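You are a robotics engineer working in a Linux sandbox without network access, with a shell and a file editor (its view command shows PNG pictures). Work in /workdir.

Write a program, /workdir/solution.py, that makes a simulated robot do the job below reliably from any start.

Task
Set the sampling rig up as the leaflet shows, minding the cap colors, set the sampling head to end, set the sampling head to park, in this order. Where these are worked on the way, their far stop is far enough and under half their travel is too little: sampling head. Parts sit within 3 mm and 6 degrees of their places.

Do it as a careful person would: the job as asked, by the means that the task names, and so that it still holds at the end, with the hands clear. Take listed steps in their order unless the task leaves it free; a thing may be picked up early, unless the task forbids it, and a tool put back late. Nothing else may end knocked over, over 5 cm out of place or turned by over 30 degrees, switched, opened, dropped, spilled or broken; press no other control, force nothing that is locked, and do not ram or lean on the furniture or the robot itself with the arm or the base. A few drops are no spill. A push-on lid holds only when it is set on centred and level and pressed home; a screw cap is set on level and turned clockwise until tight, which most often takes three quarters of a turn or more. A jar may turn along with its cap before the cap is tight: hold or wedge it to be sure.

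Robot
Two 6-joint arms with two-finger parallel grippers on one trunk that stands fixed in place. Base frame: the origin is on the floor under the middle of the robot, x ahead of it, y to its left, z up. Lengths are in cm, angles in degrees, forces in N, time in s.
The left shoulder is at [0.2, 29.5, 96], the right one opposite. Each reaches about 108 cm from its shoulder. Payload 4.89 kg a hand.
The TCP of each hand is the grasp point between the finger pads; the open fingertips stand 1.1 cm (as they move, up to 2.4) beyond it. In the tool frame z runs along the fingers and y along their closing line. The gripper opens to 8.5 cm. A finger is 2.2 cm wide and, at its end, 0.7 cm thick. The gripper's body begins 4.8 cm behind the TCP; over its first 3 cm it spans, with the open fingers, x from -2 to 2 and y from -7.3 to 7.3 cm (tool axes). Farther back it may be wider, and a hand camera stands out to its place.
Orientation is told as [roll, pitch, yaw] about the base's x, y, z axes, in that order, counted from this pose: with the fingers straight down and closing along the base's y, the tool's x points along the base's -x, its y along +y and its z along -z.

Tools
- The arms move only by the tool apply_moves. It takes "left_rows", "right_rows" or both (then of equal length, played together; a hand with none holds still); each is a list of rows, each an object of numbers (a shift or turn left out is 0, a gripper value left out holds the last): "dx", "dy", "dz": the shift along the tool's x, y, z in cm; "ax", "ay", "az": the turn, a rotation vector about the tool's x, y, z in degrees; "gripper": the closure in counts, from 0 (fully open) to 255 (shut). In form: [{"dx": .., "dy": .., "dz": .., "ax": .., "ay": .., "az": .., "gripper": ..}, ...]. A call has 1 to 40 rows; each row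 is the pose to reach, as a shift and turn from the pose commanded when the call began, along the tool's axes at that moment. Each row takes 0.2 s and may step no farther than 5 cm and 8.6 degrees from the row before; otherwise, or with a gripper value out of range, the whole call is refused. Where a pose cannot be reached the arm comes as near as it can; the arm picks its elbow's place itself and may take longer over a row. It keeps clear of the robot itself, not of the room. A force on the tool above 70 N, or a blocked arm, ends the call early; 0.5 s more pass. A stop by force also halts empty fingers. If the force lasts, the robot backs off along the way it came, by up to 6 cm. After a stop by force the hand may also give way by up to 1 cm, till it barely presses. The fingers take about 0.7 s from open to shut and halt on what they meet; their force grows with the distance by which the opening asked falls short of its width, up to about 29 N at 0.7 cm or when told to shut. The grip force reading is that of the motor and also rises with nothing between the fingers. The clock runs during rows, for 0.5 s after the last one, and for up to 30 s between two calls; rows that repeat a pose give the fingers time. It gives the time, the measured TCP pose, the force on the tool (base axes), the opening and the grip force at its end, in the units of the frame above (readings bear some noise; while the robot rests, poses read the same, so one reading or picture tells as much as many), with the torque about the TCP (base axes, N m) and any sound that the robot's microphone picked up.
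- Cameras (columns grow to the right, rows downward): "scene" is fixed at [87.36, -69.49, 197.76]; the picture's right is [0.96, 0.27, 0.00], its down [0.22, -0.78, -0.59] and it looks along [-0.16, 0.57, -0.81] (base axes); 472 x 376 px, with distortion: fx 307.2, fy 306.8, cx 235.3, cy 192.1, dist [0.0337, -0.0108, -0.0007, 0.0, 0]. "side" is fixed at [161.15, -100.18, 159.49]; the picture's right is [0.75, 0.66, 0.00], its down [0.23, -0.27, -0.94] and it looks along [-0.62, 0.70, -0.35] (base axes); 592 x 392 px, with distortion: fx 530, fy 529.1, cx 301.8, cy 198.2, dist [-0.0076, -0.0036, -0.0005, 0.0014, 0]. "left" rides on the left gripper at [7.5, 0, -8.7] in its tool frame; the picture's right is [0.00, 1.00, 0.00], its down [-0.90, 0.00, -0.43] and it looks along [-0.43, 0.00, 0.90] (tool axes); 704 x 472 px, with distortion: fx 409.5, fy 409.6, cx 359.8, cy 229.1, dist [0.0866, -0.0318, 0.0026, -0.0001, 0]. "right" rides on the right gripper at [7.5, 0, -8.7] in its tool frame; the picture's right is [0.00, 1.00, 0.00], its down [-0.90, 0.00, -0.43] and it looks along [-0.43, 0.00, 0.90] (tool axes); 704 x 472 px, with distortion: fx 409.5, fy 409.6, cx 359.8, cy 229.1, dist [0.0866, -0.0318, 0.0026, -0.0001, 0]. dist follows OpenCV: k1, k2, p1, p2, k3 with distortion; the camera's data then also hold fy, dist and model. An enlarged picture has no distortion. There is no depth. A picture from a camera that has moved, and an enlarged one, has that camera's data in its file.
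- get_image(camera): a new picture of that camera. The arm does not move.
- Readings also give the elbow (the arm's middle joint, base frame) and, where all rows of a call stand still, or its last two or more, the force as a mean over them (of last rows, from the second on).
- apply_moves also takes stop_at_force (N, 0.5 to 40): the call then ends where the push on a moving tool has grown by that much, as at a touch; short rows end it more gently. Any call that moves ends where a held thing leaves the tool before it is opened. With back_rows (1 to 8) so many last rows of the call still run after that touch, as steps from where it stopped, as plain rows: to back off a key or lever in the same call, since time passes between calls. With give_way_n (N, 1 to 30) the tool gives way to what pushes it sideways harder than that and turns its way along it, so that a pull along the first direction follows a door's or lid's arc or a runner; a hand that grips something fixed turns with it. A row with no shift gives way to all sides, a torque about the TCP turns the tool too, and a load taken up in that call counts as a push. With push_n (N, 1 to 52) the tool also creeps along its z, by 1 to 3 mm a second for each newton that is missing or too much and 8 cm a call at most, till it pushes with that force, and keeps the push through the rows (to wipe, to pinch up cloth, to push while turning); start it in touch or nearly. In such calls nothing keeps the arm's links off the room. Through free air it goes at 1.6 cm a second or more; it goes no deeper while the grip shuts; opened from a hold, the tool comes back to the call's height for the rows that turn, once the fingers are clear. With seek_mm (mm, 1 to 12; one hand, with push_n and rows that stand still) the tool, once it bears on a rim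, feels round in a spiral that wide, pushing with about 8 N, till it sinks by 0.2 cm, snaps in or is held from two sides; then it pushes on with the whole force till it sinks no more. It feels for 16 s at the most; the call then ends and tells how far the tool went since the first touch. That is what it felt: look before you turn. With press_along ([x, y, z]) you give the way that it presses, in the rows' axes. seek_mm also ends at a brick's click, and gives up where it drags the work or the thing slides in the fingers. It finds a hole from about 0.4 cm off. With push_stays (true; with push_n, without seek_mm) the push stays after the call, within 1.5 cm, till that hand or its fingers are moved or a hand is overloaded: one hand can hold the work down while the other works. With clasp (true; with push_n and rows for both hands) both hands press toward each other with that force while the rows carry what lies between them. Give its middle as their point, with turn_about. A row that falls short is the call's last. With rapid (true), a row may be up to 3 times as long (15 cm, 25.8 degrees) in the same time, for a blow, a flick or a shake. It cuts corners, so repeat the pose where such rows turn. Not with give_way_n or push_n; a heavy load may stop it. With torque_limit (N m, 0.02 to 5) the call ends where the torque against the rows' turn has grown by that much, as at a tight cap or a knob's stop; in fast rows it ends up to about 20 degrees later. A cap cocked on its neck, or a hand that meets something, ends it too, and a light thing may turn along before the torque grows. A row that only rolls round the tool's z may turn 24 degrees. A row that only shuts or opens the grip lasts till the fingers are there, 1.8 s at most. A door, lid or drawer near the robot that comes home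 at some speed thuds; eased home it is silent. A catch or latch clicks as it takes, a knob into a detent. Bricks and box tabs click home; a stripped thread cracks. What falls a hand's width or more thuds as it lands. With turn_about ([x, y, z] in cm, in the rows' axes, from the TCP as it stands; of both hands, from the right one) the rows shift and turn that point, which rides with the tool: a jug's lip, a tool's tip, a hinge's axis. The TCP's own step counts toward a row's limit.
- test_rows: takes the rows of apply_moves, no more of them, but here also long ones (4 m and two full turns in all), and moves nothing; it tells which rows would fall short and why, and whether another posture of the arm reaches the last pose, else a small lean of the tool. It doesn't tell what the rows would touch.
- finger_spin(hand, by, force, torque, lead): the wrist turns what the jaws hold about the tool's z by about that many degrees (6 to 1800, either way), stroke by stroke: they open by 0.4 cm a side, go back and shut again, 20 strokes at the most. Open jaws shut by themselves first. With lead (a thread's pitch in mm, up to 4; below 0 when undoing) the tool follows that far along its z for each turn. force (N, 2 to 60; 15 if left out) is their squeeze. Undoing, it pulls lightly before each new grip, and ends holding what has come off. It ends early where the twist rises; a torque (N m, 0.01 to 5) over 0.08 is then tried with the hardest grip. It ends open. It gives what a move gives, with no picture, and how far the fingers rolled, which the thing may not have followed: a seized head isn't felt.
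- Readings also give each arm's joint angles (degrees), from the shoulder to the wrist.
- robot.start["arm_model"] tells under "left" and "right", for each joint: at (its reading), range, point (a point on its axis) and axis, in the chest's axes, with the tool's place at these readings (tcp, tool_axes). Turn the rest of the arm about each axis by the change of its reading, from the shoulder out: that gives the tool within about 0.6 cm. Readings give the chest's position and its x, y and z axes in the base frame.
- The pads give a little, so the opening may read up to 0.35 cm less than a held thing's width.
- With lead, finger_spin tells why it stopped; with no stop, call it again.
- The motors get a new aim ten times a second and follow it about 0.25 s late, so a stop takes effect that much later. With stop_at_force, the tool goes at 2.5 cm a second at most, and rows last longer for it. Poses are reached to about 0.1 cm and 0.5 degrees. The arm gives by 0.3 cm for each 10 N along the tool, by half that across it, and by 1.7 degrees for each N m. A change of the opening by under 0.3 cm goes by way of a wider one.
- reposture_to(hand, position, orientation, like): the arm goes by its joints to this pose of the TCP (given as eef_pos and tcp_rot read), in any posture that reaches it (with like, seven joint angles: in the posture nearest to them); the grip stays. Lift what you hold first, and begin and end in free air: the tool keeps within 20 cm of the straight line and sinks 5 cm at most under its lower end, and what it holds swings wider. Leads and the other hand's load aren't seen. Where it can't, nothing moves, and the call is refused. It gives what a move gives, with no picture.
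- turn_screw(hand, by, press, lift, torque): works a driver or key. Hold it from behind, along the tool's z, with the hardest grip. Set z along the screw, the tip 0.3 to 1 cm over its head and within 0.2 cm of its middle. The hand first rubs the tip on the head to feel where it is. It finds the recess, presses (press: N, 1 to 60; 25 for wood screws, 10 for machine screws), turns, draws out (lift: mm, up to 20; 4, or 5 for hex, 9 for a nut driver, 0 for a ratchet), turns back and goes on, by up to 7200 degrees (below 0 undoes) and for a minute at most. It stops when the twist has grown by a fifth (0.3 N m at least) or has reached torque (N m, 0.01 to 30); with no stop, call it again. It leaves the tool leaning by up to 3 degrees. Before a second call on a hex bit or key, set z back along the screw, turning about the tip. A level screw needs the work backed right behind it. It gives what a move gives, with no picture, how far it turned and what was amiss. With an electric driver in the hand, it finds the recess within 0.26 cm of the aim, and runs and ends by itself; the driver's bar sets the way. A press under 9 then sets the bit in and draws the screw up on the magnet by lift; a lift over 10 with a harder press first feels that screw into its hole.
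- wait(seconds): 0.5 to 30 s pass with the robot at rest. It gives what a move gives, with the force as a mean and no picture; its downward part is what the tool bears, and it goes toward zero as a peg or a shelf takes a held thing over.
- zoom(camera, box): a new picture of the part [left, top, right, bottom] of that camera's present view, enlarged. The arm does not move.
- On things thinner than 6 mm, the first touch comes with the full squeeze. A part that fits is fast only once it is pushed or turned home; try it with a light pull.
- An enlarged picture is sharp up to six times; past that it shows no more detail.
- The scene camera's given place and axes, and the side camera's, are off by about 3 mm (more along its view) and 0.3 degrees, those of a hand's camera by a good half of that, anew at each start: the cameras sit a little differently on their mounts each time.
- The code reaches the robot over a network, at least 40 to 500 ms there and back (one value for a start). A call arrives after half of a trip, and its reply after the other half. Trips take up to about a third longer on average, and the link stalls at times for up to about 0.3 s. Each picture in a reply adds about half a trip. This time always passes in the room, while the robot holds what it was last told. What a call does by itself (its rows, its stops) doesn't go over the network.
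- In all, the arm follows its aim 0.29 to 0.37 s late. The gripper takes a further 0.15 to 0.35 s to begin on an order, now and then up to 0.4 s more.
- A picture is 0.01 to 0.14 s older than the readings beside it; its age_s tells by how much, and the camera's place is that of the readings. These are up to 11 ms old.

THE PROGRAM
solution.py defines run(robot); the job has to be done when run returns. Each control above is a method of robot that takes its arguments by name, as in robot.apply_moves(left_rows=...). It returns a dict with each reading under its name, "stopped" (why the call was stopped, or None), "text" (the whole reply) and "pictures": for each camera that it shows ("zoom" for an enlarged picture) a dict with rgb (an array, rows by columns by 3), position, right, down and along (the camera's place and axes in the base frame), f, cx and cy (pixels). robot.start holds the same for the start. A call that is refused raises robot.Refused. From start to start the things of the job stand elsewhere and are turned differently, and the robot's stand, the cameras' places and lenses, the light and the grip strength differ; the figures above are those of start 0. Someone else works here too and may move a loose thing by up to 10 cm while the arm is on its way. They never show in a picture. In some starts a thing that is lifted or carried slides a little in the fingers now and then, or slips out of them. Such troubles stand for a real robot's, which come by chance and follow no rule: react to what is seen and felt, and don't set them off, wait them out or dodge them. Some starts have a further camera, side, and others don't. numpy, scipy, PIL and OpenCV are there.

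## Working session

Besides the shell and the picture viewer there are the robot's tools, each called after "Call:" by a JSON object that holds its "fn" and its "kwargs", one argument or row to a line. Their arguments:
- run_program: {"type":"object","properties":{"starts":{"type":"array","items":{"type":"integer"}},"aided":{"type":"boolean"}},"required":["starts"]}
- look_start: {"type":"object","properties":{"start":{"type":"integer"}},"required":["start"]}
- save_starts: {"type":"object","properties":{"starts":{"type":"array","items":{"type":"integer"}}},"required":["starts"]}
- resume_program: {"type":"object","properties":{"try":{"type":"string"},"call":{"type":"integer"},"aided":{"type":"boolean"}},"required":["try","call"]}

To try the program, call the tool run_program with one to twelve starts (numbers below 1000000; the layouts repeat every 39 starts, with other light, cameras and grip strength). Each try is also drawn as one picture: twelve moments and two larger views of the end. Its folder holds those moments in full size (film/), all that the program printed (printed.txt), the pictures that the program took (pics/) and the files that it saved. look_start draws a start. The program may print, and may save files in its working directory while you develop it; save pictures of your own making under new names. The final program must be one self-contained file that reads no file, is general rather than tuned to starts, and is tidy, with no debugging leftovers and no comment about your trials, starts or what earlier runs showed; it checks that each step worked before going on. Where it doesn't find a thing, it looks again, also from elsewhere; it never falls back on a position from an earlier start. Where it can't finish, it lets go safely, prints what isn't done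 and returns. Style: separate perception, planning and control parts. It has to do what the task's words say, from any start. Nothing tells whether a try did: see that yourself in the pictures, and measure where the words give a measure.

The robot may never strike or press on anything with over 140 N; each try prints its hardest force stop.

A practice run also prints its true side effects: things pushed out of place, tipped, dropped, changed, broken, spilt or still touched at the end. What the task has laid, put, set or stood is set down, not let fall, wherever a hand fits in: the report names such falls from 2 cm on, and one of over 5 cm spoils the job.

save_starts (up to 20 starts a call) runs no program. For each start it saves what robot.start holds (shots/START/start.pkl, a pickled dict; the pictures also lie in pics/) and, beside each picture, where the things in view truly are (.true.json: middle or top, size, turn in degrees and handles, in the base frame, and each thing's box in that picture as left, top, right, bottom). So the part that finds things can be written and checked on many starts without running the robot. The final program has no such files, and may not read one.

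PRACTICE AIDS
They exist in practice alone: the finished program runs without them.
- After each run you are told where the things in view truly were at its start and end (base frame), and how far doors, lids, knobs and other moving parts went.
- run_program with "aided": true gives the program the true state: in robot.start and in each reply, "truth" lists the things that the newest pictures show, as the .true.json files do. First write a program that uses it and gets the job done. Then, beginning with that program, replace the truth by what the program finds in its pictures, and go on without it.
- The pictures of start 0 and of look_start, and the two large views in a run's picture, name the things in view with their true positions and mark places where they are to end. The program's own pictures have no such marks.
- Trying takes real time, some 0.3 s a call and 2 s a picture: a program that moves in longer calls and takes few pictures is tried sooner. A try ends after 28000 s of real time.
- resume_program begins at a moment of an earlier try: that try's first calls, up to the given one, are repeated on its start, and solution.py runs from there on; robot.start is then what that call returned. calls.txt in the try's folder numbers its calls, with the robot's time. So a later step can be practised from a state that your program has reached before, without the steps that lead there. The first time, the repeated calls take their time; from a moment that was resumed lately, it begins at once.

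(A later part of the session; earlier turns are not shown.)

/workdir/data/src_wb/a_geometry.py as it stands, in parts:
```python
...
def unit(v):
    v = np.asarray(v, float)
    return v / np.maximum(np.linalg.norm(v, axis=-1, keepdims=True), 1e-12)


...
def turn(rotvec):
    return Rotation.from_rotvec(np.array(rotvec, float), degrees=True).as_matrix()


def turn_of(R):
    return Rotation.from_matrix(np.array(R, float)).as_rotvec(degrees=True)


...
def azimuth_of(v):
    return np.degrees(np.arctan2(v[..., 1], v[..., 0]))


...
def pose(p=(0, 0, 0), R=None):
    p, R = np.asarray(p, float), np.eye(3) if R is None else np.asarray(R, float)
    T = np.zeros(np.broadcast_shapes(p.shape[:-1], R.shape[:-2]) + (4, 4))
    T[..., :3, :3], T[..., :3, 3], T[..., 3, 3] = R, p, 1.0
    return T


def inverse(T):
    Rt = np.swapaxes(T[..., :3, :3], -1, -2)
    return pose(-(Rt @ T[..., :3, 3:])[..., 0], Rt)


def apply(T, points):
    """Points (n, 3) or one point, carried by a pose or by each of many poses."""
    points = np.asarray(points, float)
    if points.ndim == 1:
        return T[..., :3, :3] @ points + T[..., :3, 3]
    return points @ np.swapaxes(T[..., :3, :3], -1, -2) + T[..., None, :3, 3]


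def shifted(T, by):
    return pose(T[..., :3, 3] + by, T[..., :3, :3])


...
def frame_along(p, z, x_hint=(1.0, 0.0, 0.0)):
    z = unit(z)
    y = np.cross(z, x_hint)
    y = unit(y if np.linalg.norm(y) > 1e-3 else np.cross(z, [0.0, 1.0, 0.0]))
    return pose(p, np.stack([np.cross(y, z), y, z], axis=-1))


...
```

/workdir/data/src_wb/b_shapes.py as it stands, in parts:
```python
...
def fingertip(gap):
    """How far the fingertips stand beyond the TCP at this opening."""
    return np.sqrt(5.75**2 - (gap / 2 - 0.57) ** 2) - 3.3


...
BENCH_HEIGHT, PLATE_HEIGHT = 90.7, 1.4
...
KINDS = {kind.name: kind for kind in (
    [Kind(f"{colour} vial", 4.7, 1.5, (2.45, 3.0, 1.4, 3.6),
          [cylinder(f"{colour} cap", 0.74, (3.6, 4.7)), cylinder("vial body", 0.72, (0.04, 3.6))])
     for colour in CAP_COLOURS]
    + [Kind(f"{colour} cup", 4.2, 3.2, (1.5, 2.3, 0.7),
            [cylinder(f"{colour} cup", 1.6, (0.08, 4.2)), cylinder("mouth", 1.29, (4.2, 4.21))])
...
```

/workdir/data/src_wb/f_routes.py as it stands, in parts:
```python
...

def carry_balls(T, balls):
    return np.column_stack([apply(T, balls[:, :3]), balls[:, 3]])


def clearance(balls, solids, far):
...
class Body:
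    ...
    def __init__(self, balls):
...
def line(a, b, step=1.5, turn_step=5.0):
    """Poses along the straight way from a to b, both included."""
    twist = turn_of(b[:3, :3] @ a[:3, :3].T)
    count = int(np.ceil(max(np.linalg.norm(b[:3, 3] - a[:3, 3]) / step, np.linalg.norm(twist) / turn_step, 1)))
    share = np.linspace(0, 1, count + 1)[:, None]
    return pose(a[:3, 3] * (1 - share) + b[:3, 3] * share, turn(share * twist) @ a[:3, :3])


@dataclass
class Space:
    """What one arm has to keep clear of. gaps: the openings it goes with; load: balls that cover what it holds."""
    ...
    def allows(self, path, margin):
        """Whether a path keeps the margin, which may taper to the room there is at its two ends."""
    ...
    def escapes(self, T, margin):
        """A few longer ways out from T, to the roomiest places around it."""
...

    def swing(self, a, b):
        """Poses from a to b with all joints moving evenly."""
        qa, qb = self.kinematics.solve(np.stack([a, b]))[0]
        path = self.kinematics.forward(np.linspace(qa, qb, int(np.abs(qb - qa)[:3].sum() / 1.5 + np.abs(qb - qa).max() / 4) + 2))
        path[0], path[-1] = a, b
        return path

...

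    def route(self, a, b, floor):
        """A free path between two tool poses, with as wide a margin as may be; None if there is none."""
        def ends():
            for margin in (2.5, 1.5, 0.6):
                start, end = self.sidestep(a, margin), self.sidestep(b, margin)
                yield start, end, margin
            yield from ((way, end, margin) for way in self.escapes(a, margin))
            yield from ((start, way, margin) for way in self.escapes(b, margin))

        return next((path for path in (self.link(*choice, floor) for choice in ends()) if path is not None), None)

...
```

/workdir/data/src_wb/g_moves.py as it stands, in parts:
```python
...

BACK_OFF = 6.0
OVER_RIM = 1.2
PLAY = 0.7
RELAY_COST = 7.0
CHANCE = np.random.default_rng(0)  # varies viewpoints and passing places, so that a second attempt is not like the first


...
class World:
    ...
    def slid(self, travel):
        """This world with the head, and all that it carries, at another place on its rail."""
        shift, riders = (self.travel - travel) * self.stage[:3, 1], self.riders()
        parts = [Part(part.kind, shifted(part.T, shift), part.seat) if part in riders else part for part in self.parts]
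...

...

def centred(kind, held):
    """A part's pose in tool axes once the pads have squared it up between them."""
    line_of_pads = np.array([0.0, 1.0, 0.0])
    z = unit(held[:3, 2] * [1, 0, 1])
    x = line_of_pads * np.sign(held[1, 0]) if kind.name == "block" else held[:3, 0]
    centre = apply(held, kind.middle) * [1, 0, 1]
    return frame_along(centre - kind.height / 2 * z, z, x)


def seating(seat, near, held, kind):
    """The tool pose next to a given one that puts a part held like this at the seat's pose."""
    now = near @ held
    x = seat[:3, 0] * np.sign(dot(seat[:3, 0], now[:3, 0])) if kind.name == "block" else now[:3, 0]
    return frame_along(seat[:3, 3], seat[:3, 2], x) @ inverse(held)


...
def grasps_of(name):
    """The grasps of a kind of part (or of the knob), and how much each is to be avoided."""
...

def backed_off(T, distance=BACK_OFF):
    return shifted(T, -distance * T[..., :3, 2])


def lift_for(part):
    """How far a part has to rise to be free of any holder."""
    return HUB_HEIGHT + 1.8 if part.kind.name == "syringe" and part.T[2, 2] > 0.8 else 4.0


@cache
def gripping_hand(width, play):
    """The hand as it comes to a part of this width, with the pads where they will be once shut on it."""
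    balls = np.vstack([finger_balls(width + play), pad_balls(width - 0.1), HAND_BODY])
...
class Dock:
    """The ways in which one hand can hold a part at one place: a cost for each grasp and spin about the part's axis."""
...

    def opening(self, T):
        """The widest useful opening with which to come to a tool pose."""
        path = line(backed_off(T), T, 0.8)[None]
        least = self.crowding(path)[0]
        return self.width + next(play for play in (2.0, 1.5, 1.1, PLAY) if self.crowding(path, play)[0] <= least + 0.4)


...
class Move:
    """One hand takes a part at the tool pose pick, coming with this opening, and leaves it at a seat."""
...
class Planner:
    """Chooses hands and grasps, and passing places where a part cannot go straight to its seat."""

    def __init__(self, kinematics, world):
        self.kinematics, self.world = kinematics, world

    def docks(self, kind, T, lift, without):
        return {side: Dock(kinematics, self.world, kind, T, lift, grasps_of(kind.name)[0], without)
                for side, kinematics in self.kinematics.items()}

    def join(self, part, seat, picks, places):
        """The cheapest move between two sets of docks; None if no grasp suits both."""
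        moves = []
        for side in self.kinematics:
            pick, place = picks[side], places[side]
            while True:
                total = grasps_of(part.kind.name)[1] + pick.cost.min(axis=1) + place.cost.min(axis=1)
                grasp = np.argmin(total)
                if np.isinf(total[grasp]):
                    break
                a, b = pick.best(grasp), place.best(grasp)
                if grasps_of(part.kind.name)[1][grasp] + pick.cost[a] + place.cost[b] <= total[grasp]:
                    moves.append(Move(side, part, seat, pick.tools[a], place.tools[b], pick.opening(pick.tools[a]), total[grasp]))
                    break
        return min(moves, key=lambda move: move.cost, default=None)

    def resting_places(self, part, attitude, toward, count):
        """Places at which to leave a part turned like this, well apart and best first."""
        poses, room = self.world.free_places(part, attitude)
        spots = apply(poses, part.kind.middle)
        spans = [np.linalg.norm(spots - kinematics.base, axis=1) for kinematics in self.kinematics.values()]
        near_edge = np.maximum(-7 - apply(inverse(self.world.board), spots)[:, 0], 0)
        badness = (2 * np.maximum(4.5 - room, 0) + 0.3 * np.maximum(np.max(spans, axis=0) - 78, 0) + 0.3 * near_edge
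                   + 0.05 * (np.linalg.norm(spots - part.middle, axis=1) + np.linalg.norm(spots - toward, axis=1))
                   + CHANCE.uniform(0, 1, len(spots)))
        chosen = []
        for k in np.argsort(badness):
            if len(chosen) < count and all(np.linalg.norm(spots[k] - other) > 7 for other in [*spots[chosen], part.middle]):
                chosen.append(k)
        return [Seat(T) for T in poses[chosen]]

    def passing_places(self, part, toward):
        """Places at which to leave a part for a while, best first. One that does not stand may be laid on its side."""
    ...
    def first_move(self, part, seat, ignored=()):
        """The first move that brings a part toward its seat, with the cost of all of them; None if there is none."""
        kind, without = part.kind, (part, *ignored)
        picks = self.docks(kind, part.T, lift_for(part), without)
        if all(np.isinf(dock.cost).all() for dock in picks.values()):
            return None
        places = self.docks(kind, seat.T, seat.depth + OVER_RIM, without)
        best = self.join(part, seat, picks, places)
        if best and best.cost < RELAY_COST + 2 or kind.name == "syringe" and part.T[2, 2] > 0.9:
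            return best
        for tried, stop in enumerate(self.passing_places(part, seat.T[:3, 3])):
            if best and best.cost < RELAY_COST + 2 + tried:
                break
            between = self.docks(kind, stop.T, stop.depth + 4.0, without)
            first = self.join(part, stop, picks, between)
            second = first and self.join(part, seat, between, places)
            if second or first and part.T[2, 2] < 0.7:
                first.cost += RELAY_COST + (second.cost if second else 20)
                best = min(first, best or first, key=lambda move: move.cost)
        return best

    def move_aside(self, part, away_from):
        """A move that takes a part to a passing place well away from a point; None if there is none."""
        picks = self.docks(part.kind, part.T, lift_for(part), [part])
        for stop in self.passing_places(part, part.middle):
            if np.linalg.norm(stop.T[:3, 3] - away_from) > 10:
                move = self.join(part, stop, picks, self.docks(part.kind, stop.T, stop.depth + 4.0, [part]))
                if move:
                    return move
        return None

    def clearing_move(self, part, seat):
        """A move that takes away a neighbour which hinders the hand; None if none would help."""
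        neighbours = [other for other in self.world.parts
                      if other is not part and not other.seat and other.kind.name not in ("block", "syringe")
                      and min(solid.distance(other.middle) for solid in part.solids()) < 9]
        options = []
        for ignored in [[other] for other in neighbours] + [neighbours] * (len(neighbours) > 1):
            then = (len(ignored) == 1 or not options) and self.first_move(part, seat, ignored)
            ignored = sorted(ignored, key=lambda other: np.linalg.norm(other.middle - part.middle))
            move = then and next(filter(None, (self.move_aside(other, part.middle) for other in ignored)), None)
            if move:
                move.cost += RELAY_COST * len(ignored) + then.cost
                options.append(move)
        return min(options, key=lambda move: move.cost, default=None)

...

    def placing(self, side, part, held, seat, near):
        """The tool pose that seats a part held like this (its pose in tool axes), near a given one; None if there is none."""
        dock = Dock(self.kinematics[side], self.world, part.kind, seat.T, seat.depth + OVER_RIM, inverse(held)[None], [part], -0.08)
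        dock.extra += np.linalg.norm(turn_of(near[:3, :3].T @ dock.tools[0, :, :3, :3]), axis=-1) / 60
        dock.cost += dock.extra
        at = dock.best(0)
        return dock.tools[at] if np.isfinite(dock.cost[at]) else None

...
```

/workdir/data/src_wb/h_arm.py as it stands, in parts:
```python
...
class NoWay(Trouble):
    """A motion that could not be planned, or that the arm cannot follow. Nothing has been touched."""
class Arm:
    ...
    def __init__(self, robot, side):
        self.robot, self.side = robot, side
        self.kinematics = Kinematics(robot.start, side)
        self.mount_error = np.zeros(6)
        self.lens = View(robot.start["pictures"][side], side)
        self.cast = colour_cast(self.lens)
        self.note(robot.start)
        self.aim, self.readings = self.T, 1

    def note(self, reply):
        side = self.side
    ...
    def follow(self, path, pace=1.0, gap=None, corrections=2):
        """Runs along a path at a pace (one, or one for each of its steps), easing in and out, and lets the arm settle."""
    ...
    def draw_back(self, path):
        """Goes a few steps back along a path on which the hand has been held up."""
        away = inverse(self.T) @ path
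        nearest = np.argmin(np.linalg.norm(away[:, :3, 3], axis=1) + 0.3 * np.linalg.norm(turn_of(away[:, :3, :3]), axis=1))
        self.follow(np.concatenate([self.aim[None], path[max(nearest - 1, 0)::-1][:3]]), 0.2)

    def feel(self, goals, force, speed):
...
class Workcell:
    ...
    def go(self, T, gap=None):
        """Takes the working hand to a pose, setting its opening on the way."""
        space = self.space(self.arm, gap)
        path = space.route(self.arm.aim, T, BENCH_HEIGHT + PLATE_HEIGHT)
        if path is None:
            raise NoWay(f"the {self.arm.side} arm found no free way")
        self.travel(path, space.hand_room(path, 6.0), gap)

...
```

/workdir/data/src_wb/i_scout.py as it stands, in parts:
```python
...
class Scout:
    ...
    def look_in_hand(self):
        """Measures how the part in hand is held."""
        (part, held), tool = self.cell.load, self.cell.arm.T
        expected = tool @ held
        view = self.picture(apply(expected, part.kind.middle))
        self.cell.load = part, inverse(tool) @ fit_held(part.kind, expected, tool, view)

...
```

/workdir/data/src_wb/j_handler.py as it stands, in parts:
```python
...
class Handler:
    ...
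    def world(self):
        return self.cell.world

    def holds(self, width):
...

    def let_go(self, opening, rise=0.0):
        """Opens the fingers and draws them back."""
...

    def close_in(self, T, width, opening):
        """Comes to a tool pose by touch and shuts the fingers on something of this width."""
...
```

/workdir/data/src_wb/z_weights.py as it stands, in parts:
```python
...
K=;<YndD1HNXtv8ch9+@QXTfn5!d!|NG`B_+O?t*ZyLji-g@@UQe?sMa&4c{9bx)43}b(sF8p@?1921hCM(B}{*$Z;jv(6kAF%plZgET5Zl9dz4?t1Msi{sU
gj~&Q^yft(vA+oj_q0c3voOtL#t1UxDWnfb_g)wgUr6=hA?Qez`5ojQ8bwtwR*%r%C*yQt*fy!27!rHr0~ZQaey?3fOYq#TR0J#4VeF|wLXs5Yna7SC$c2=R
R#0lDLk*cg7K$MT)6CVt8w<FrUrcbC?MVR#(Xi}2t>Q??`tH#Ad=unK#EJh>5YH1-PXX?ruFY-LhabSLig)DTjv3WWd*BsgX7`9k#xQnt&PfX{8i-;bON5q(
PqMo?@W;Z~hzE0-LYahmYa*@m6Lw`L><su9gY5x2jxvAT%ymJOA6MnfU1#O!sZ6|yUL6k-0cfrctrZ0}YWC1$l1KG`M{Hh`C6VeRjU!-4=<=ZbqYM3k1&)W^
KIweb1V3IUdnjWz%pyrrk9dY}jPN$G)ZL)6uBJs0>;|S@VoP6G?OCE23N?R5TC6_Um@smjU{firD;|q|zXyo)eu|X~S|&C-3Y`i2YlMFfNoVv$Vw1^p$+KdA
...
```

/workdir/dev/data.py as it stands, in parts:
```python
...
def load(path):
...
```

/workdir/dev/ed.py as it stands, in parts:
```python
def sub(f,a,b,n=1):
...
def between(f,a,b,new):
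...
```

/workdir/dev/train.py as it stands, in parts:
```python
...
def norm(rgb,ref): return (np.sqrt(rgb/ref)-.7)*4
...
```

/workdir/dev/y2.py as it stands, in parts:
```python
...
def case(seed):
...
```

```bash
cd /workdir; ls runs | cut -c1-3 | sort | uniq -c | tr '\n' ' '; echo; cat runs/*/notes.txt runs/02[39]*/printed.txt 2>/dev/null | grep -o "Trying again: .*\|STOPPED.*" | sed 's/[0-9.]\+/N/g' | sort | uniq -c | sort -rn | head -20; echo; grep -il "left the tool\|leaves the tool\|slipped\|no longer" runs/*/notes.txt runs/*/printed.txt | head -40
```

```text
      1 003       1 004       1 005       2 006       2 007       6 008      12 009      10 010      10 011       1 012       1 013       4 014       6 015       6 016       4 017      12 018      12 019      12 020       8 021      12 022      12 023       8 027       8 028      12 029      10 030 
     46 Trying again: no way to take the rinse vialN
     35 Trying again: things are not as they were measuredN
     24 STOPPED stopped in row N (right hand): it sank and bears again, or is held from two sides; the commanded pose is now the measured one
     23 Trying again: the right arm was held up on its way (it fell short)N
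     14 STOPPED stopped in row N (left hand): it sank and bears again, or is held from two sides; the commanded pose is now the measured one
     12 Trying again: no way to take the red vialN
     10 Trying again: the fingers shut to N cm instead of N cmN
      7 Trying again: the left arm was held up on its way (stopped in row N (left hand): the held thing left the tool; the commanded pose is now the measured one)N
      7 Trying again: no way to take the white vialN
      6 Trying again: no way to take the cream cupN
      6 STOPPED stopped in row N (left hand): the held thing left the tool; the commanded pose is now the measured one
      5 Trying again: the white vial does not go inN
      5 Trying again: the rinse vial does not go inN
      5 STOPPED stopped in row N (right hand): the held thing left the tool; the commanded pose is now the measured one
      4 Trying again: the right arm was held up on its way (stopped in row N (right hand): the held thing left the tool; the commanded pose is now the measured one)N
      4 Trying again: the right arm found no free wayN
      3 Trying again: the orange cup does not go inN
      3 Trying again: the hand met something on its way inN
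      2 Trying again: the syringe does not go inN
      2 Trying again: the right arm touched something on its wayN

runs/012_start0/notes.txt
runs/014_start16/notes.txt
runs/018_start90/notes.txt
runs/020_start109/notes.txt
runs/021_start126/notes.txt
runs/022_start190/notes.txt
runs/027_start5035/notes.txt
runs/028_start5017/notes.txt
runs/028_start5031/notes.txt
runs/030_start5047/notes.txt
runs/012_start0/printed.txt
runs/014_start16/printed.txt
runs/023_start1173/printed.txt
runs/029_start1569/printed.txt
```

```bash
cd /workdir; for r in 018_start90 020_start109 021_start126 022_start190 027_start5035 028_start5017 028_start5031 030_start5047; do echo "== $r"; grep -m1 calibrate runs/$r/notes.txt; grep -B3 -A9 "STOPPED.*held thing" runs/$r/notes.txt | grep "next_move\|lose\|search" | cut -c1-150; tail -2 runs/$r/notes.txt | head -1 | cut -c1-100; done; grep -l "fingers shut" runs/*/notes.txt runs/02[39]*/printed.txt
```

```text
== 018_start90
[33 86s] calibrate [69.5  17.48 92.16] -0.06 ['left', 'right']
[58 150s] next_move block [block] right tilts 15/15 to block cost 0.8 open 5.1
[63 163s] close_in gap 3.99 off [ 0.06 -0.04  0.03] F [0.05 0.04 0.15]
[67 176s] lose block [65.55  5.85 93.16] err [ 0.45  1.75 -1.14] tilt 0.3/0
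[74 188s] search 3 views, missing []
[78 198s] next_move block [block] left tilts 0/0 to block cost 0.1 open 6.0
[84 219s] close_in gap 3.98 off [-0.02  0.2  -0.12] F [0.07 0.09 0.08]
[376 1010s] PRINT Done: the rig is set up, and its head has been at END and is back at PARK.
== 020_start109
[33 93s] calibrate [79.51 17.49 92.06] -0.04 ['left', 'right']
[83 233s] next_move block [block] left tilts 12/0 to block cost 0.4 open 6.0
[89 257s] close_in gap 3.99 off [0.06 0.02 0.03] F [-0.51  0.25  0.13]
[91 261s] lose block [ 67.09 -14.72  91.66] err [-0.11 -0.02 -0.94] tilt 10.8/13
[98 274s] search 3 views, missing []
[102 283s] next_move block [block] left tilts 15/0 to block cost 0.6 open 6.0
[107 297s] close_in gap 4.02 off [0.01 0.07 0.06] F [-0.33 -0.15 -0.04]
[391 1107s] PRINT Done: the rig is set up, and its head has been at END and is back at PARK.
== 021_start126
[33 92s] calibrate [69.51 17.51 92.12] -0.11 ['left', 'right']
[224 600s] search 12 views, missing ['white vial']
[237 638s] close_in gap 3.15 off [-0.06  0.01 -0.09] F [ 0.04 -0.11 -0.02]
[241 660s] lose orange cup [63.69 26.77 93.12] err [ 0.39  0.17 -0.58] tilt 89.5/91
[248 675s] search 3 views, missing ['white vial']
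[260 706s] search 6 views, missing ['white vial']
[284 760s] search 12 views, missing ['white vial']
[308 810s] search 12 views, missing ['white vial']
[984 2490s] PRINT Stopped: shuffled. Not done: set the sampling rig up; set the head to END; set the
== 022_start190
[32 84s] calibrate [64.45 12.47 92.1 ] 0.05 ['left', 'right']
[57 163s] next_move block [block] left tilts 15/15 to block cost 0.8 open 5.1
[63 186s] close_in gap 4.02 off [ 0.02 -0.06 -0.06] F [-0.34  0.    0.42]
[65 190s] lose block [ 55.81 -21.73  92.3 ] err [ 0.01 -0.13 -0.3 ] tilt 0.1/0
[72 204s] search 3 views, missing []
[76 213s] next_move block [block] left tilts 15/15 to block cost 0.8 open 5.1
[81 229s] close_in gap 3.98 off [-0.08  0.01  0.03] F [ 0.04 -0.03  0.41]
[376 1086s] PRINT Done: the rig is set up, and its head has been at END and is back at PARK.
== 027_start5035
[34 86s] calibrate [43.89 61.6  92.15] 44.90 ['left', 'right']
[284 723s] next_move rinse vial [rinse vial] left tilts 45/45 to pocket 1 cost 2.7 open 4.8
[289 740s] close_in gap 2.79 off [ 0.1   0.05 -0.09] F [ 0.06 -0.11  0.1 ]
[293 747s] lose rinse vial [76.62 17.19 91.75] err [ 1.32  0.89 -0.35] tilt 89.9/90
[300 761s] search 3 views, missing []
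[304 770s] next_move rinse vial [rinse vial] left tilts 45/45 to pocket 1 cost 2.7 open 4.8
[309 783s] close_in gap 2.78 off [ 0.11  0.06 -0.01] F [-0.09 -0.03  0.2 ]
[424 1091s] PRINT Done: the rig is set up, and its head has been at END and is back at PARK.
== 028_start5017
[32 83s] calibrate [69.53  2.57 92.13] 0.01 ['left', 'right']
[191 544s] close_in gap 1.49 off [-0.05  0.04  0.13] F [-0.11  0.63  1.83]
[193 548s] lose white vial [72.86 -1.07 93.13] err [0.66 0.03 0.23] tilt 92.6/90
[200 561s] search 3 views, missing ['white vial']
[213 596s] search 6 views, missing ['white vial']
[238 656s] search 12 views, missing ['white vial']
[263 721s] search 12 views, missing []
[272 753s] close_in gap 1.44 off [-0.03  0.11  0.05] F [-0.1   0.02  0.06]
[898 2549s] PRINT Done: the rig is set up, and its head has been at END and is back at PARK.
== 028_start5031
[34 93s] calibrate [74.49  7.4  92.09] 0.01 ['left', 'right']
[695 1816s] next_move white vial [white vial] left tilts 27/30 to None cost 32.1 open 3.5
[701 1843s] close_in gap 1.44 off [-0.04 -0.12  0.1 ] F [0.11 0.01 0.09]
[703 1846s] lose white vial [68.61 25.37 93.09] err [ 0.31 -0.33  0.19] tilt 93.3/90
[710 1862s] search 3 views, missing []
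[714 1874s] next_move white vial [white vial] left tilts 30/30 to None cost 32.0 open 3.5
[719 1891s] close_in gap 1.46 off [-0.02  0.04  0.04] F [ 0.13 -0.07 -0.04]
[727 1912s] PRINT Stopped: could not fill: well 3. Not done: set the sampling rig up; set the head t
== 030_start5047
[32 75s] calibrate [64.59 17.49 92.13] -0.18 ['left', 'right']
[284 625s] close_in gap 1.46 off [ 0.02 -0.01 -0.  ] F [ 0.16 -0.15  0.02]
[288 634s] lose white vial [ 68.34 -34.16  91.73] err [-1.96  1.34  0.23] tilt 89.9/90
[295 646s] search 3 views, missing []
[304 669s] close_in gap 3.21 off [ 0.13 -0.05  0.05] F [-0.12 -0.1   0.01]
[440 1025s] close_in gap 1.55 off [-0.11 -0.07 -0.06] F [ 0.03 -0.01 -0.06]
[442 1028s] lose white vial [68.83 16.41 93.13] err [ 1.13 -0.89  0.23] tilt 90.0/90
[443 1030s] PRINT Stopped: shuffled. Not done: set the sampling rig up; set the head to END; set the
runs/014_start3/notes.txt
runs/018_start80/notes.txt
runs/018_start85/notes.txt
runs/018_start87/notes.txt
runs/019_start98/notes.txt
runs/021_start126/notes.txt
runs/021_start131/notes.txt
runs/030_start5044/notes.txt
```

```bash
cd /workdir; cat > dev/y3.py <<'E'
from y2 import *
def can(K,w,p,ign,**kw):
    best=np.inf
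    for s,k in K.items():
        d=Dock(k,w,p.kind,p.T,kw.get('lift',4.),grasps_of(p.kind.name)[0],[p,*ign],kw.get('least',.1))
        while True:
            g=np.argmin(d.cost.min(1))
            if np.isinf(d.cost[g].min()): break
            at=d.best(g)
            if np.isfinite(d.cost[at]): best=min(best,d.cost[at]); break
    return '  - ' if np.isinf(best) else f'{best:4.0f}'
if __name__=='__main__':
  print('seed   asis lift2 loose head both +block')
  for l in open(sys.argv[1]):
    if ' ok ' in l: continue
    seed=int(l.split()[0]); i,w,K,p,seat=case(seed); w2=w.slid(14.)
    L=lambda w:[o for o in w.parts if o is not p and o.kind.name!='block']
    print(f'{seed:4}',can(K,w,p,[]),can(K,w,p,[],lift=1.5),can(K,w,p,L(w)),can(K,w2,p,[]),can(K,w2,p,L(w2)),can(K,w,p,w.parts),l.split('|')[1].strip(),w.stage[:2,3].round(),round(azimuth_of(w.stage[:3,0])),flush=True)
E
python3 dev/y3.py data/y2_base.txt; cat data/train8.log | tail -1
```

```text
seed   asis lift2 loose head both +block
   4   -    -    -     0    0   -  28 rinse vial [ 2.3 14.5] 155 [] 0 [69.  8.] 0
   5   -    -    -     1    1   -  26 rinse vial [ 4.5 10. ] 147 [] 0 [70. 18.] 0
  10    2    1    1    3    3    1 30 rinse vial [ 2.5 12.3] -112 [('rin', 'l', 4.6)] 6 [65.  3.] 0
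  12   -    -     4   -     4    2 23 white vial [  0.5 -11.9] 39 [] 0 [70. 22.] 0
  20   -    -    -    -    -     3 34 white vial [  0.2 -12.1] 109 [] 3 [64. 13.] 0
  28   -    -    -     0    0   -  25 rinse vial [-1.1 20.3] -45 [] 0 [69.  2.] 0
  31    1    1    1    0    0    1 21 rinse vial [-3.1 16.8] 19 [('rin', 'r', 13.1)] 7 [65.  8.] 0
  33   -    -    -    -    -    -  34 green vial [-13.  -30.3] -88 [] 0 [64. 13.] 0
  35   -    -    -    -    -     2 4 green vial [ -8.  -15.1] -97 [] 0 [44. 62.] 45
  36    5    4    5   -    -     4 14 red vial [-0.5 -2.7] -86 [] 3 [71.  3.] -177
  38   -    -    -    -    -    -  9 yellow vial [  2.  -15.5] 98 [] 3 [69. 18.] 0
  42   -    -    -    -    -     0 3 orange cup [ 0.2 -8.6] -86 [] 0 [75.  8.] 0
  44   -    -    -    -    -    -  26 red vial [  7.8 -16.2] 59 [] 3 [70. 18.] 0
  61   -    -    -    -    -    -  16 green vial [ 2.6 -9.7] -84 [] 3 [64. 17.] 0
  64   -     2   -    -    -     4 19 rinse vial [ 7.1 -8.2] -50 [] 3 [51. 54.] 45
  66   -     4   -     0    0   -  36 rinse vial [-0.6 15.2] -23 [] 3 [70. 13.] 0
  74   -    -     4   -     3    4 7 rinse vial [0.2 9.5] 1 [] 0 [73. 13.] 0
  77   -    -    -     3    3   -  2 rinse vial [ 2.9 18.9] -15 [] 0 [60.  3.] 0
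  93   -    -    -    -    -    -  37 rinse vial [ 6.4 15.4] 70 [] 4 [70. 13.] 0
  96   -    -    -    -    -    -  32 orange cup [ 6.7 -9.2] -77 [] 4 [60. 18.] 0
  97   -    -     4   -     4    0 5 orange cup [ 0.7 -8.1] -127 [] 0 [70. 18.] 0
  98   -    -    -    -    -    -  13 rinse vial [5.7 6.7] 101 [] 0 [65. 22.] 0
  99   -    -    -    -    -     3 37 yellow vial [ -0.3 -19.4] -112 [] 0 [70. 13.] 0
 100   -    -    -     0    0   -  29 rinse vial [-0.6 20.2] -135 [] 5 [74.  2.] 0
 101   -    -    -     1    1   -  12 rinse vial [ 4.6 12. ] -47 [] 0 [69. 18.] 0
 104   -    -     3   -    -     3 27 rinse vial [2.3 4.4] -95 [] 5 [74.  7.] 0
 106   -    -    -     1    1   -  21 rinse vial [ 5.3 12.8] 141 [] 0 [65.  8.] 0
 107   -    -    -     3    3   -  4 cream cup [-0.5 11.9] -30 [] 0 [44. 62.] 45
 110   -    -     6   -     6    4 23 rinse vial [ 3.7 -9. ] -107 [] 5 [70. 22.] 0
 112   -    -    -    -    -    -  7 red vial [ 17.7 -21.5] -12 [] 0 [73. 13.] 0
 115   -    -     3   -     3    3 24 orange cup [  5.9 -16.5] -135 [] 0 [74.  3.] 0
 117   -    -    -     3    3   -  5 rinse vial [ 3.3 15.7] -62 [] 0 [70. 18.] 0
 119   -    -    -     0    0   -  16 rinse vial [ 0.2 14.1] -157 [] 0 [64. 17.] 0
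2000 235 0.2229
```

```bash
cd /workdir; sed -n 60,96p src/b_shapes.py; grep -n "def fit_held" -A32 src/e_parts.py; grep -n "\.width" src/[e-k]*.py | cut -c1-150
```

```text
# --- The hand, in tool axes ---

FULL_GAP, PAD_HALF = 8.5, 1.1
CAMERA_MOUNT = pose([7.5, 0.0, -8.73], turn([0, -25.45, 0]) @ turn([0, 0, 90]))


def fingertip(gap):
    """How far the fingertips stand beyond the TCP at this opening."""
    return np.sqrt(5.75**2 - (gap / 2 - 0.57) ** 2) - 3.3


def beads(start, end, radius, spacing):
    count = int(np.ceil(np.linalg.norm(np.subtract(end, start)) / spacing)) + 1
    return np.column_stack([np.linspace(start, end, count), np.full(count, radius)])


def lattice(x, y, z, radius=0.0):
    return np.array([(*p, radius) for p in itertools.product(x, y, z)])


def finger_balls(gap):
    """Both fingers with their links, as rows of x, y, z, radius."""
    h, tip = gap / 2, fingertip(gap)
    crank = np.radians(46 * (1 - gap / FULL_GAP))
    knuckle = (3.06 + 3.15 * np.cos(crank) + 0.61 * np.sin(crank), -8.35 + 3.15 * np.sin(crank) - 0.61 * np.cos(crank))
    one = np.vstack(
        [lattice(np.linspace(-PAD_HALF, PAD_HALF, 5), [h, h + 0.72], tip - np.array([0, 0.6, 1.2, 2.0, 2.9, 3.75])),
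         lattice([-0.8, 0, 0.8], [h + 1.4], tip - np.array([0.6, 1.3, 2.1, 2.9, 3.6])),
         lattice([-0.8, 0, 0.8], [h + 0.9, h + 1.8], [tip - 4.4], 0.65)]
        + [beads((x, h + 2.75, tip - 5.0), (x, *knuckle), 0.68, 0.9) for x in (-0.5, 0.5)]
        + [beads((x, h + 0.9, tip - 5.2), (x, 1.3, -7.7), 0.65, 1.0) for x in (-1.35, 1.35)])
    return np.vstack([one, one * [1, -1, 1, 1]])


def pad_balls(gap):
    return lattice(np.linspace(-PAD_HALF, PAD_HALF, 3), [-gap / 2, gap / 2], fingertip(gap) - np.array([0, 0.9, 1.8, 2.8]))
217:def fit_held(kind, expected, tool, view):
218-    """The pose of a held part from the picture of the hand that holds it: as expected, unless it has plainly shifted."""
219-    ends = np.outer([0, kind.height], UP)
220-
221-    def evidence(T):
222-        match, area, _ = compare(kind, T, view, [], by_area=True)
223-        departure = np.linalg.norm(apply(T, ends) - apply(expected, ends), axis=1).mean()
224-        return (match - 0.36) * area * view.scale_at(apply(T, kind.middle)) ** 2 / (1 + 0.08 * min(departure, 2.0))
225-
226-    def refined(T):
227-        return fit_part(kind, T, [view], [], (0.4, 0.25, 0.2), held_like(T, tool))
228-
229-    best = refined(expected)
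230-    if compare(kind, best, view, [])[0] < 0.8:
231-        pads = tool @ pose(PAD_MIDDLE)
232-        slips = [nudged(pads, [x, 0, z, 0, pivot, 0]) @ inverse(pads) @ expected
233-                 for x in (-1, -0.5, 0, 0.5, 1) for z in (-0.6, 0, 0.6, 1.2) for pivot in (-45, -30, -18, -8, 0, 8, 18, 30, 45)]
234-        other = max(map(refined, sorted(slips, key=evidence)[-4:]), key=evidence)
235-        best = other if evidence(other) > 1.2 * max(evidence(best), 0) else best
236-    seen_to_move = np.linalg.norm(np.cross(apply(best, ends) - apply(expected, ends), unit(apply(expected, ends) - view.eye)), axis=1)
237-    plain = compare(kind, best, view, [])[0] > 0.62 and evidence(best) > 1.1 * max(evidence(expected), 0)
238-    return best if plain and seen_to_move.max() > 0.22 else expected
239-
240-
241-class Ballot:
242-    """A grid of points in a box, on which views vote for the classes that they show there."""
243-
244-    def __init__(self, views, region, shut_out):
245-        self.views, self.shape = views, np.ceil(region.half / 0.2).astype(int)
246-        cells = (np.indices(self.shape).reshape(3, -1).T + 0.5) / self.shape
247-        self.points = apply(region.T, (2 * cells - 1) * region.half)
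248-        allowed = np.all([solid.distance(self.points) > 0 for solid in shut_out], axis=0)
249-        self.sights, self.count = [], np.zeros(len(self.points), np.float32)
src/e_parts.py:112:    step = max(1.0, 0.08 * kind.width * scale)
src/e_parts.py:133:    matches = [match for match, area, _ in (compare(kind, T, view, occluders) for view in views) if area > 0.4 * kind.width**2]
src/e_parts.py:280:    lying = [(R, kind.width / 2) for R in turn(90 * heading(np.arange(0, 360, 22.5)))]
src/e_parts.py:304:    elif abs(tilt - 90) < 3 and abs(height - kind.width / 2) < 0.2 and kind.name not in ("block", "syringe"):
src/e_parts.py:328:    sign, size = ("well", 1.2) if kind.name == "block" else (kind.sections[0].name, min(kind.width, 2.4))
src/g_moves.py:165:    return pose(pad_end - fingertip(kind.width) * R[:, 2], R)
src/g_moves.py:171:    return np.minimum(PAD_HALF - np.abs(x), fingertip(kind.width) - z).max()
src/g_moves.py:179:    reaches = sorted({3.0, kind.width / 2 - 0.25, 0.5}, reverse=True) if name != "syringe" else [3.0, 1.2]
src/g_moves.py:212:        self.width, self.lift, self.least_room = kind.width, lift, least_room
src/g_moves.py:232:        self.extra += 1.0 * (plug.distance(self.tools[..., :3, 3] + 2.4 * self.tools[..., :3, 2]) < 0.5 * kind.width + 0.8)
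src/g_moves.py:240:            room = gripping_hand(self.width, play).clearance(paths[ok], group, 0.7).min(axis=-1)
src/g_moves.py:261:        return self.width + next(play for play in (2.0, 1.5, 1.1, PLAY) if self.crowding(path, play)[0] <= least + 0.4)
src/i_scout.py:119:            if area < 0.7 * part.kind.width**2 or view.scale_at(part.middle) < 9:
src/i_scout.py:252:            return [view for view, match, area, _ in looks if match > 0.5 and area > 0.4 * part.kind.width**2]
src/j_handler.py:53:        self.close_in(part.T @ grasp, part.kind.width, move.opening)
src/j_handler.py:116:        self.let_go(part.kind.width + PLAY + 0.1, 0.12)
src/j_handler.py:133:        if self.holds(part.kind.width):
src/j_handler.py:138:        cell.arm.set_gap(part.kind.width + 1.5)
src/j_handler.py:183:        self.close_in(grip, KNOB_KIND.width, opening)
```

```bash
cd /workdir/dev; python3 - <<'E'
from ed import *
# routes
sub('src/f_routes.py','''@dataclass
class Space:''','''def backed_off(T, distance=BACK_OFF):
    return shifted(T, -distance * T[..., :3, 2])


def retraced(path, T):
    """A path run backward, from its pose that is nearest to T."""
    away = inverse(T) @ path
    return path[np.argmin(np.linalg.norm(away[:, :3, 3], axis=1) + 0.3 * np.linalg.norm(turn_of(away[:, :3, :3]), axis=1))::-1]


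@dataclass
class Space:''')
sub('src/f_routes.py','''=====


def carry_balls''','''=====

BACK_OFF = 6.0


def carry_balls''')
sub('src/g_moves.py','BACK_OFF = 6.0\n','')
between('src/g_moves.py','def backed_off','def lift_for','')
sub('src/f_routes.py','''    def swing(self, a, b):''','''    def ways_back(self, T, came_by, margin):
        """Ways out from T that draw the hand back along its fingers, or along the path that it came by."""
        back = retraced(came_by, T)
        ways = [line(T, backed_off(T, reach)) for reach in (5, 10)]
        ways += [np.concatenate([line(T, back[0], 0.7), back[1:count]]) for count in (6, 12, 24, 48) if count < 2 * len(back)]
        return (way for way in ways if self.allows(way, margin))

    def swing(self, a, b):''')
sub('src/f_routes.py','''    def route(self, a, b, floor):
''','''    def route(self, a, b, floor, came_by):
''')
sub('src/f_routes.py','''            yield from ((start, way, margin) for way in self.escapes(b, margin))
''','''            yield from ((start, way, margin) for way in self.escapes(b, margin))
            yield from ((way, end, margin) for way in self.ways_back(a, came_by, margin))
''')
sub('src/h_arm.py','''        away = inverse(self.T) @ path
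        nearest = np.argmin(np.linalg.norm(away[:, :3, 3], axis=1) + 0.3 * np.linalg.norm(turn_of(away[:, :3, :3]), axis=1))
        self.follow(np.concatenate([self.aim[None], path[max(nearest - 1, 0)::-1][:3]]), 0.2)
''','''        back = retraced(path, self.T)
        self.follow(np.concatenate([self.aim[None], back[1:4] if len(back) > 1 else back]), 0.2)
''')
sub('src/h_arm.py','''        self.aim, self.readings = self.T, 1

    def note''','''        self.aim, self.readings, self.came_by = self.T, 1, self.T[None]

    def note''')
sub('src/h_arm.py','''BENCH_HEIGHT + PLATE_HEIGHT)
        if path is None:
            raise NoWay(f"the {self.arm.side} arm found no free way")
''','''BENCH_HEIGHT + PLATE_HEIGHT, self.arm.came_by)
        if path is None:
            raise NoWay(f"the {self.arm.side} arm found no free way")
        self.arm.came_by = path
''')
# end grasps
between('src/g_moves.py','def centred','def seating','''def can_roll(part):
    return part.kind.name not in ("block", "syringe") and abs(part.T[2, 2]) < 0.5


def held_by_ends(held):
    """Whether a part with this pose in tool axes has its two ends toward the pads."""
    return abs(held[1, 2]) > 0.7


def held_width(kind, held):
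    return kind.height if held_by_ends(held) else kind.width


def centred(kind, held):
    """A part's pose in tool axes once the pads have squared it up between them."""
    line_of_pads = np.array([0.0, 1.0, 0.0])
    z = unit(held[:3, 2] * (line_of_pads if held_by_ends(held) else 1 - line_of_pads))
    x = line_of_pads * np.sign(held[1, 0]) if kind.name == "block" else held[:3, 0]
    centre = apply(held, kind.middle) * [1, 0, 1]
    return frame_along(centre - kind.height / 2 * z, z, x)


''')
sub('src/g_moves.py','''def lift_for''','''@cache
def end_grasps_of(name):
    """The grasps of a lying part with the pads on its two ends, and how much each is to be avoided."""
    kind = KINDS[name]
    choices = list(itertools.product((90, -90), (0, 0.4, -0.4, 0.7, -0.7), (kind.width / 2 - 0.2, 0.4)))
    return (np.array([pose(kind.middle, turn([roll, 0, 0])) @ pose([aside, 0, depth - fingertip(kind.height)])
                      for roll, aside, depth in choices]),
            np.array([abs(aside) + (depth < 0.5) for _, aside, depth in choices]))


def lift_for''')
sub('src/g_moves.py','''self.least_room = kind.width, lift, least_room''','''self.least_room = held_width(kind, inverse(grasps[0])), lift, least_room''')
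sub('src/g_moves.py','''    def opening(self, T):''','''    def is_open(self):
        """Whether any of the grasps can be made."""
        while np.isfinite(self.cost).any():
            if np.isfinite(self.cost[self.best(np.argmin(self.cost.min(axis=1)))]):
                return True
        return False

    def opening(self, T):''')
between('src/g_moves.py','    def docks(self','    def resting_places','''    def docks(self, kind, T, lift, without):
        return {side: Dock(kinematics, self.world, kind, T, lift, self.grasps(kind.name)[0], without)
                for side, kinematics in self.kinematics.items()}

    def picks(self, part, without):
        """The docks at a part as it is; None if neither hand can take it."""
        docks = self.docks(part.kind, part.T, lift_for(part), without)
        return docks if any(dock.is_open() for dock in docks.values()) else None

    def join(self, part, seat, picks, places):
        """The cheapest move between two sets of docks; None if no grasp suits both."""
        moves, dislike = [], self.grasps(part.kind.name)[1]
        for side in self.kinematics:
            pick, place = picks[side], places[side]
            while True:
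                total = dislike + pick.cost.min(axis=1) + place.cost.min(axis=1)
                grasp = np.argmin(total)
                if np.isinf(total[grasp]):
                    break
                a, b = pick.best(grasp), place.best(grasp)
                if dislike[grasp] + pick.cost[a] + place.cost[b] <= total[grasp]:
                    moves.append(Move(side, part, seat, pick.tools[a], place.tools[b], pick.opening(pick.tools[a]), total[grasp]))
                    break
        return min(moves, key=lambda move: move.cost, default=None)

''')
sub('src/g_moves.py','''    def __init__(self, kinematics, world):
        self.kinematics, self.world = kinematics, world
''','''    def __init__(self, kinematics, world, grasps=grasps_of):
        self.kinematics, self.world, self.grasps = kinematics, world, grasps
''')
sub('src/g_moves.py','''        picks = self.docks(kind, part.T, lift_for(part), without)
        if all(np.isinf(dock.cost).all() for dock in picks.values()):
            return None
''','''        picks = self.picks(part, without)
        if picks is None:
            return None
''')
between('src/g_moves.py','    def move_aside','    def clearing_move','''    def move_aside(self, part, away_from, ignored=()):
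        """A move that takes a part, by its ends if need be, to a passing place well away from a point; None if there is none."""
        without = (part, *ignored)
        picks = self.picks(part, without)
        for stop in self.passing_places(part, part.middle) if picks else ():
            if np.linalg.norm(stop.T[:3, 3] - away_from) > 10:
                move = self.join(part, stop, picks, self.docks(part.kind, stop.T, stop.depth + 4.0, without))
                if move:
                    return move
        if can_roll(part) and self.grasps is grasps_of:
            return Planner(self.kinematics, self.world, end_grasps_of).move_aside(part, away_from, ignored)
        return None

''')
sub('src/g_moves.py','''    def placing(self''','''    def way_to_free(self, part):
        """For a part that is hemmed in: the head's travel at which it can be taken out, and the parts that must go first."""
        riders = self.world.riders()
        neighbours = sorted((other for other in self.world.parts
                             if other is not part and other not in riders and other.kind.name not in ("block", "syringe")
                             and np.linalg.norm(other.middle - part.middle) < 13),
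                            key=lambda other: -np.linalg.norm(other.middle - part.middle))
        for hindering, travel in itertools.product(([], neighbours), (self.world.travel, *HEAD_ASIDE)):
            planner = Planner(self.kinematics, self.world.slid(travel))
            if part in planner.world.parts and planner.move_aside(part, part.middle, hindering):
                for other in list(hindering):
                    fewer = [each for each in hindering if each is not other]
                    hindering = fewer if planner.move_aside(part, part.middle, fewer) else hindering
                return travel, hindering
        return None

    def placing(self''')
sub('src/g_moves.py','RELAY_COST = 7.0\n','RELAY_COST = 7.0\nHEAD_ASIDE = (8.0, 13.5)  # travels that take the head out of the way, well short of half its rail\n')
# handler
sub('src/j_handler.py','self.close_in(part.T @ grasp, part.kind.width, move.opening)','self.close_in(part.T @ grasp, held_width(part.kind, inverse(grasp)), move.opening)')
sub('src/j_handler.py','self.let_go(part.kind.width + PLAY + 0.1, 0.12)','self.let_go(held_width(part.kind, self.cell.load[1]) + PLAY + 0.1, 0.12)')
sub('src/j_handler.py','if self.holds(part.kind.width):\n            return False','if self.holds(held_width(part.kind, cell.load[1])):\n            return False')
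sub('src/i_scout.py','''        (part, held), tool = self.cell.load, self.cell.arm.T
        expected''','''        (part, held), tool = self.cell.load, self.cell.arm.T
        if held_by_ends(held):
            return
        expected''')
sub('src/i_scout.py','"""Measures how the part in hand is held."""','"""Measures how the part in hand is held, unless it is only being carried aside by its ends."""')
E
cd ..; python3 dev/y2.py $(grep -v ' ok ' data/y2_base.txt | cut -d' ' -f1); tail -1 data/train8.log
```

```text
4 ok | 28 rinse vial [ 2.3 14.5] 155 [('free', 8.0, [])] 3
5 ok | 26 rinse vial [ 4.5 10. ] 147 [('free', 13.5, [])] 4
10 no way out | 30 rinse vial [ 2.5 12.3] -112 [('rin', 'l', 4.6)] 6
12 ok | 23 white vial [  0.5 -11.9] 39 [('free', 0.0, ['red vial'])] 2
20 ok | 34 white vial [  0.2 -12.1] 109 [('free', 0.0, ['red vial'])] 3
28 ok | 25 rinse vial [-1.1 20.3] -45 [('free', 8.0, [])] 4
31 ok | 21 rinse vial [-3.1 16.8] 19 [('rin', 'r', 13.9), ('rin', 'r', 2.8)] 11
33 ok | 34 green vial [-13.  -30.3] -88 [('free', 0.0, [])] 2
35 ok | 4 green vial [ -8.  -15.1] -97 [('free', 0.0, [])] 1
36 ok | 14 red vial [-0.5 -2.7] -86 [('free', 0.0, [])] 8
38 ok | 9 yellow vial [  2.  -15.5] 98 [('free', 0.0, [])] 2
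42 ok | 3 orange cup [ 0.2 -8.6] -86 [('free', 0.0, [])] 2
44 no move | 26 red vial [  7.8 -16.2] 59 [] 1
61 ok | 16 green vial [ 2.6 -9.7] -84 [('free', 0.0, [])] 2
64 no move | 19 rinse vial [ 7.1 -8.2] -50 [] 2
66 no way out | 36 rinse vial [-0.6 15.2] -23 [('free', 8.0, [])] 10
74 ok | 7 rinse vial [0.2 9.5] 1 [('free', 0.0, ['cream cup'])] 8
77 ok | 2 rinse vial [ 2.9 18.9] -15 [('free', 13.5, [])] 2
93 no move | 37 rinse vial [ 6.4 15.4] 70 [] 1
96 ok | 32 orange cup [ 6.7 -9.2] -77 [('free', 0.0, [])] 2
97 ok | 5 orange cup [ 0.7 -8.1] -127 [('free', 0.0, ['red vial'])] 5
98 no move | 13 rinse vial [5.7 6.7] 101 [] 1
99 ok | 37 yellow vial [ -0.3 -19.4] -112 [('free', 0.0, [])] 1
100 ok | 29 rinse vial [-0.6 20.2] -135 [('free', 8.0, [])] 5
101 ok | 12 rinse vial [ 4.6 12. ] -47 [('free', 13.5, [])] 2
104 ok | 27 rinse vial [2.3 4.4] -95 [('free', 0.0, ['cream cup'])] 7
106 ok | 21 rinse vial [ 5.3 12.8] 141 [('free', 13.5, [])] 4
107 ok | 4 cream cup [-0.5 11.9] -30 [('free', 0.0, [])] 2
110 ok | 23 rinse vial [ 3.7 -9. ] -107 [('free', 0.0, [])] 3
112 no move | 7 red vial [ 17.7 -21.5] -12 [] 0
115 ok | 24 orange cup [  5.9 -16.5] -135 [('free', 0.0, ['yellow vial'])] 4
117 ok | 5 rinse vial [ 3.3 15.7] -62 [('free', 13.5, [])] 3
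119 ok | 16 rinse vial [ 0.2 14.1] -157 [('free', 13.5, [])] 4
3500 397 0.2154
```

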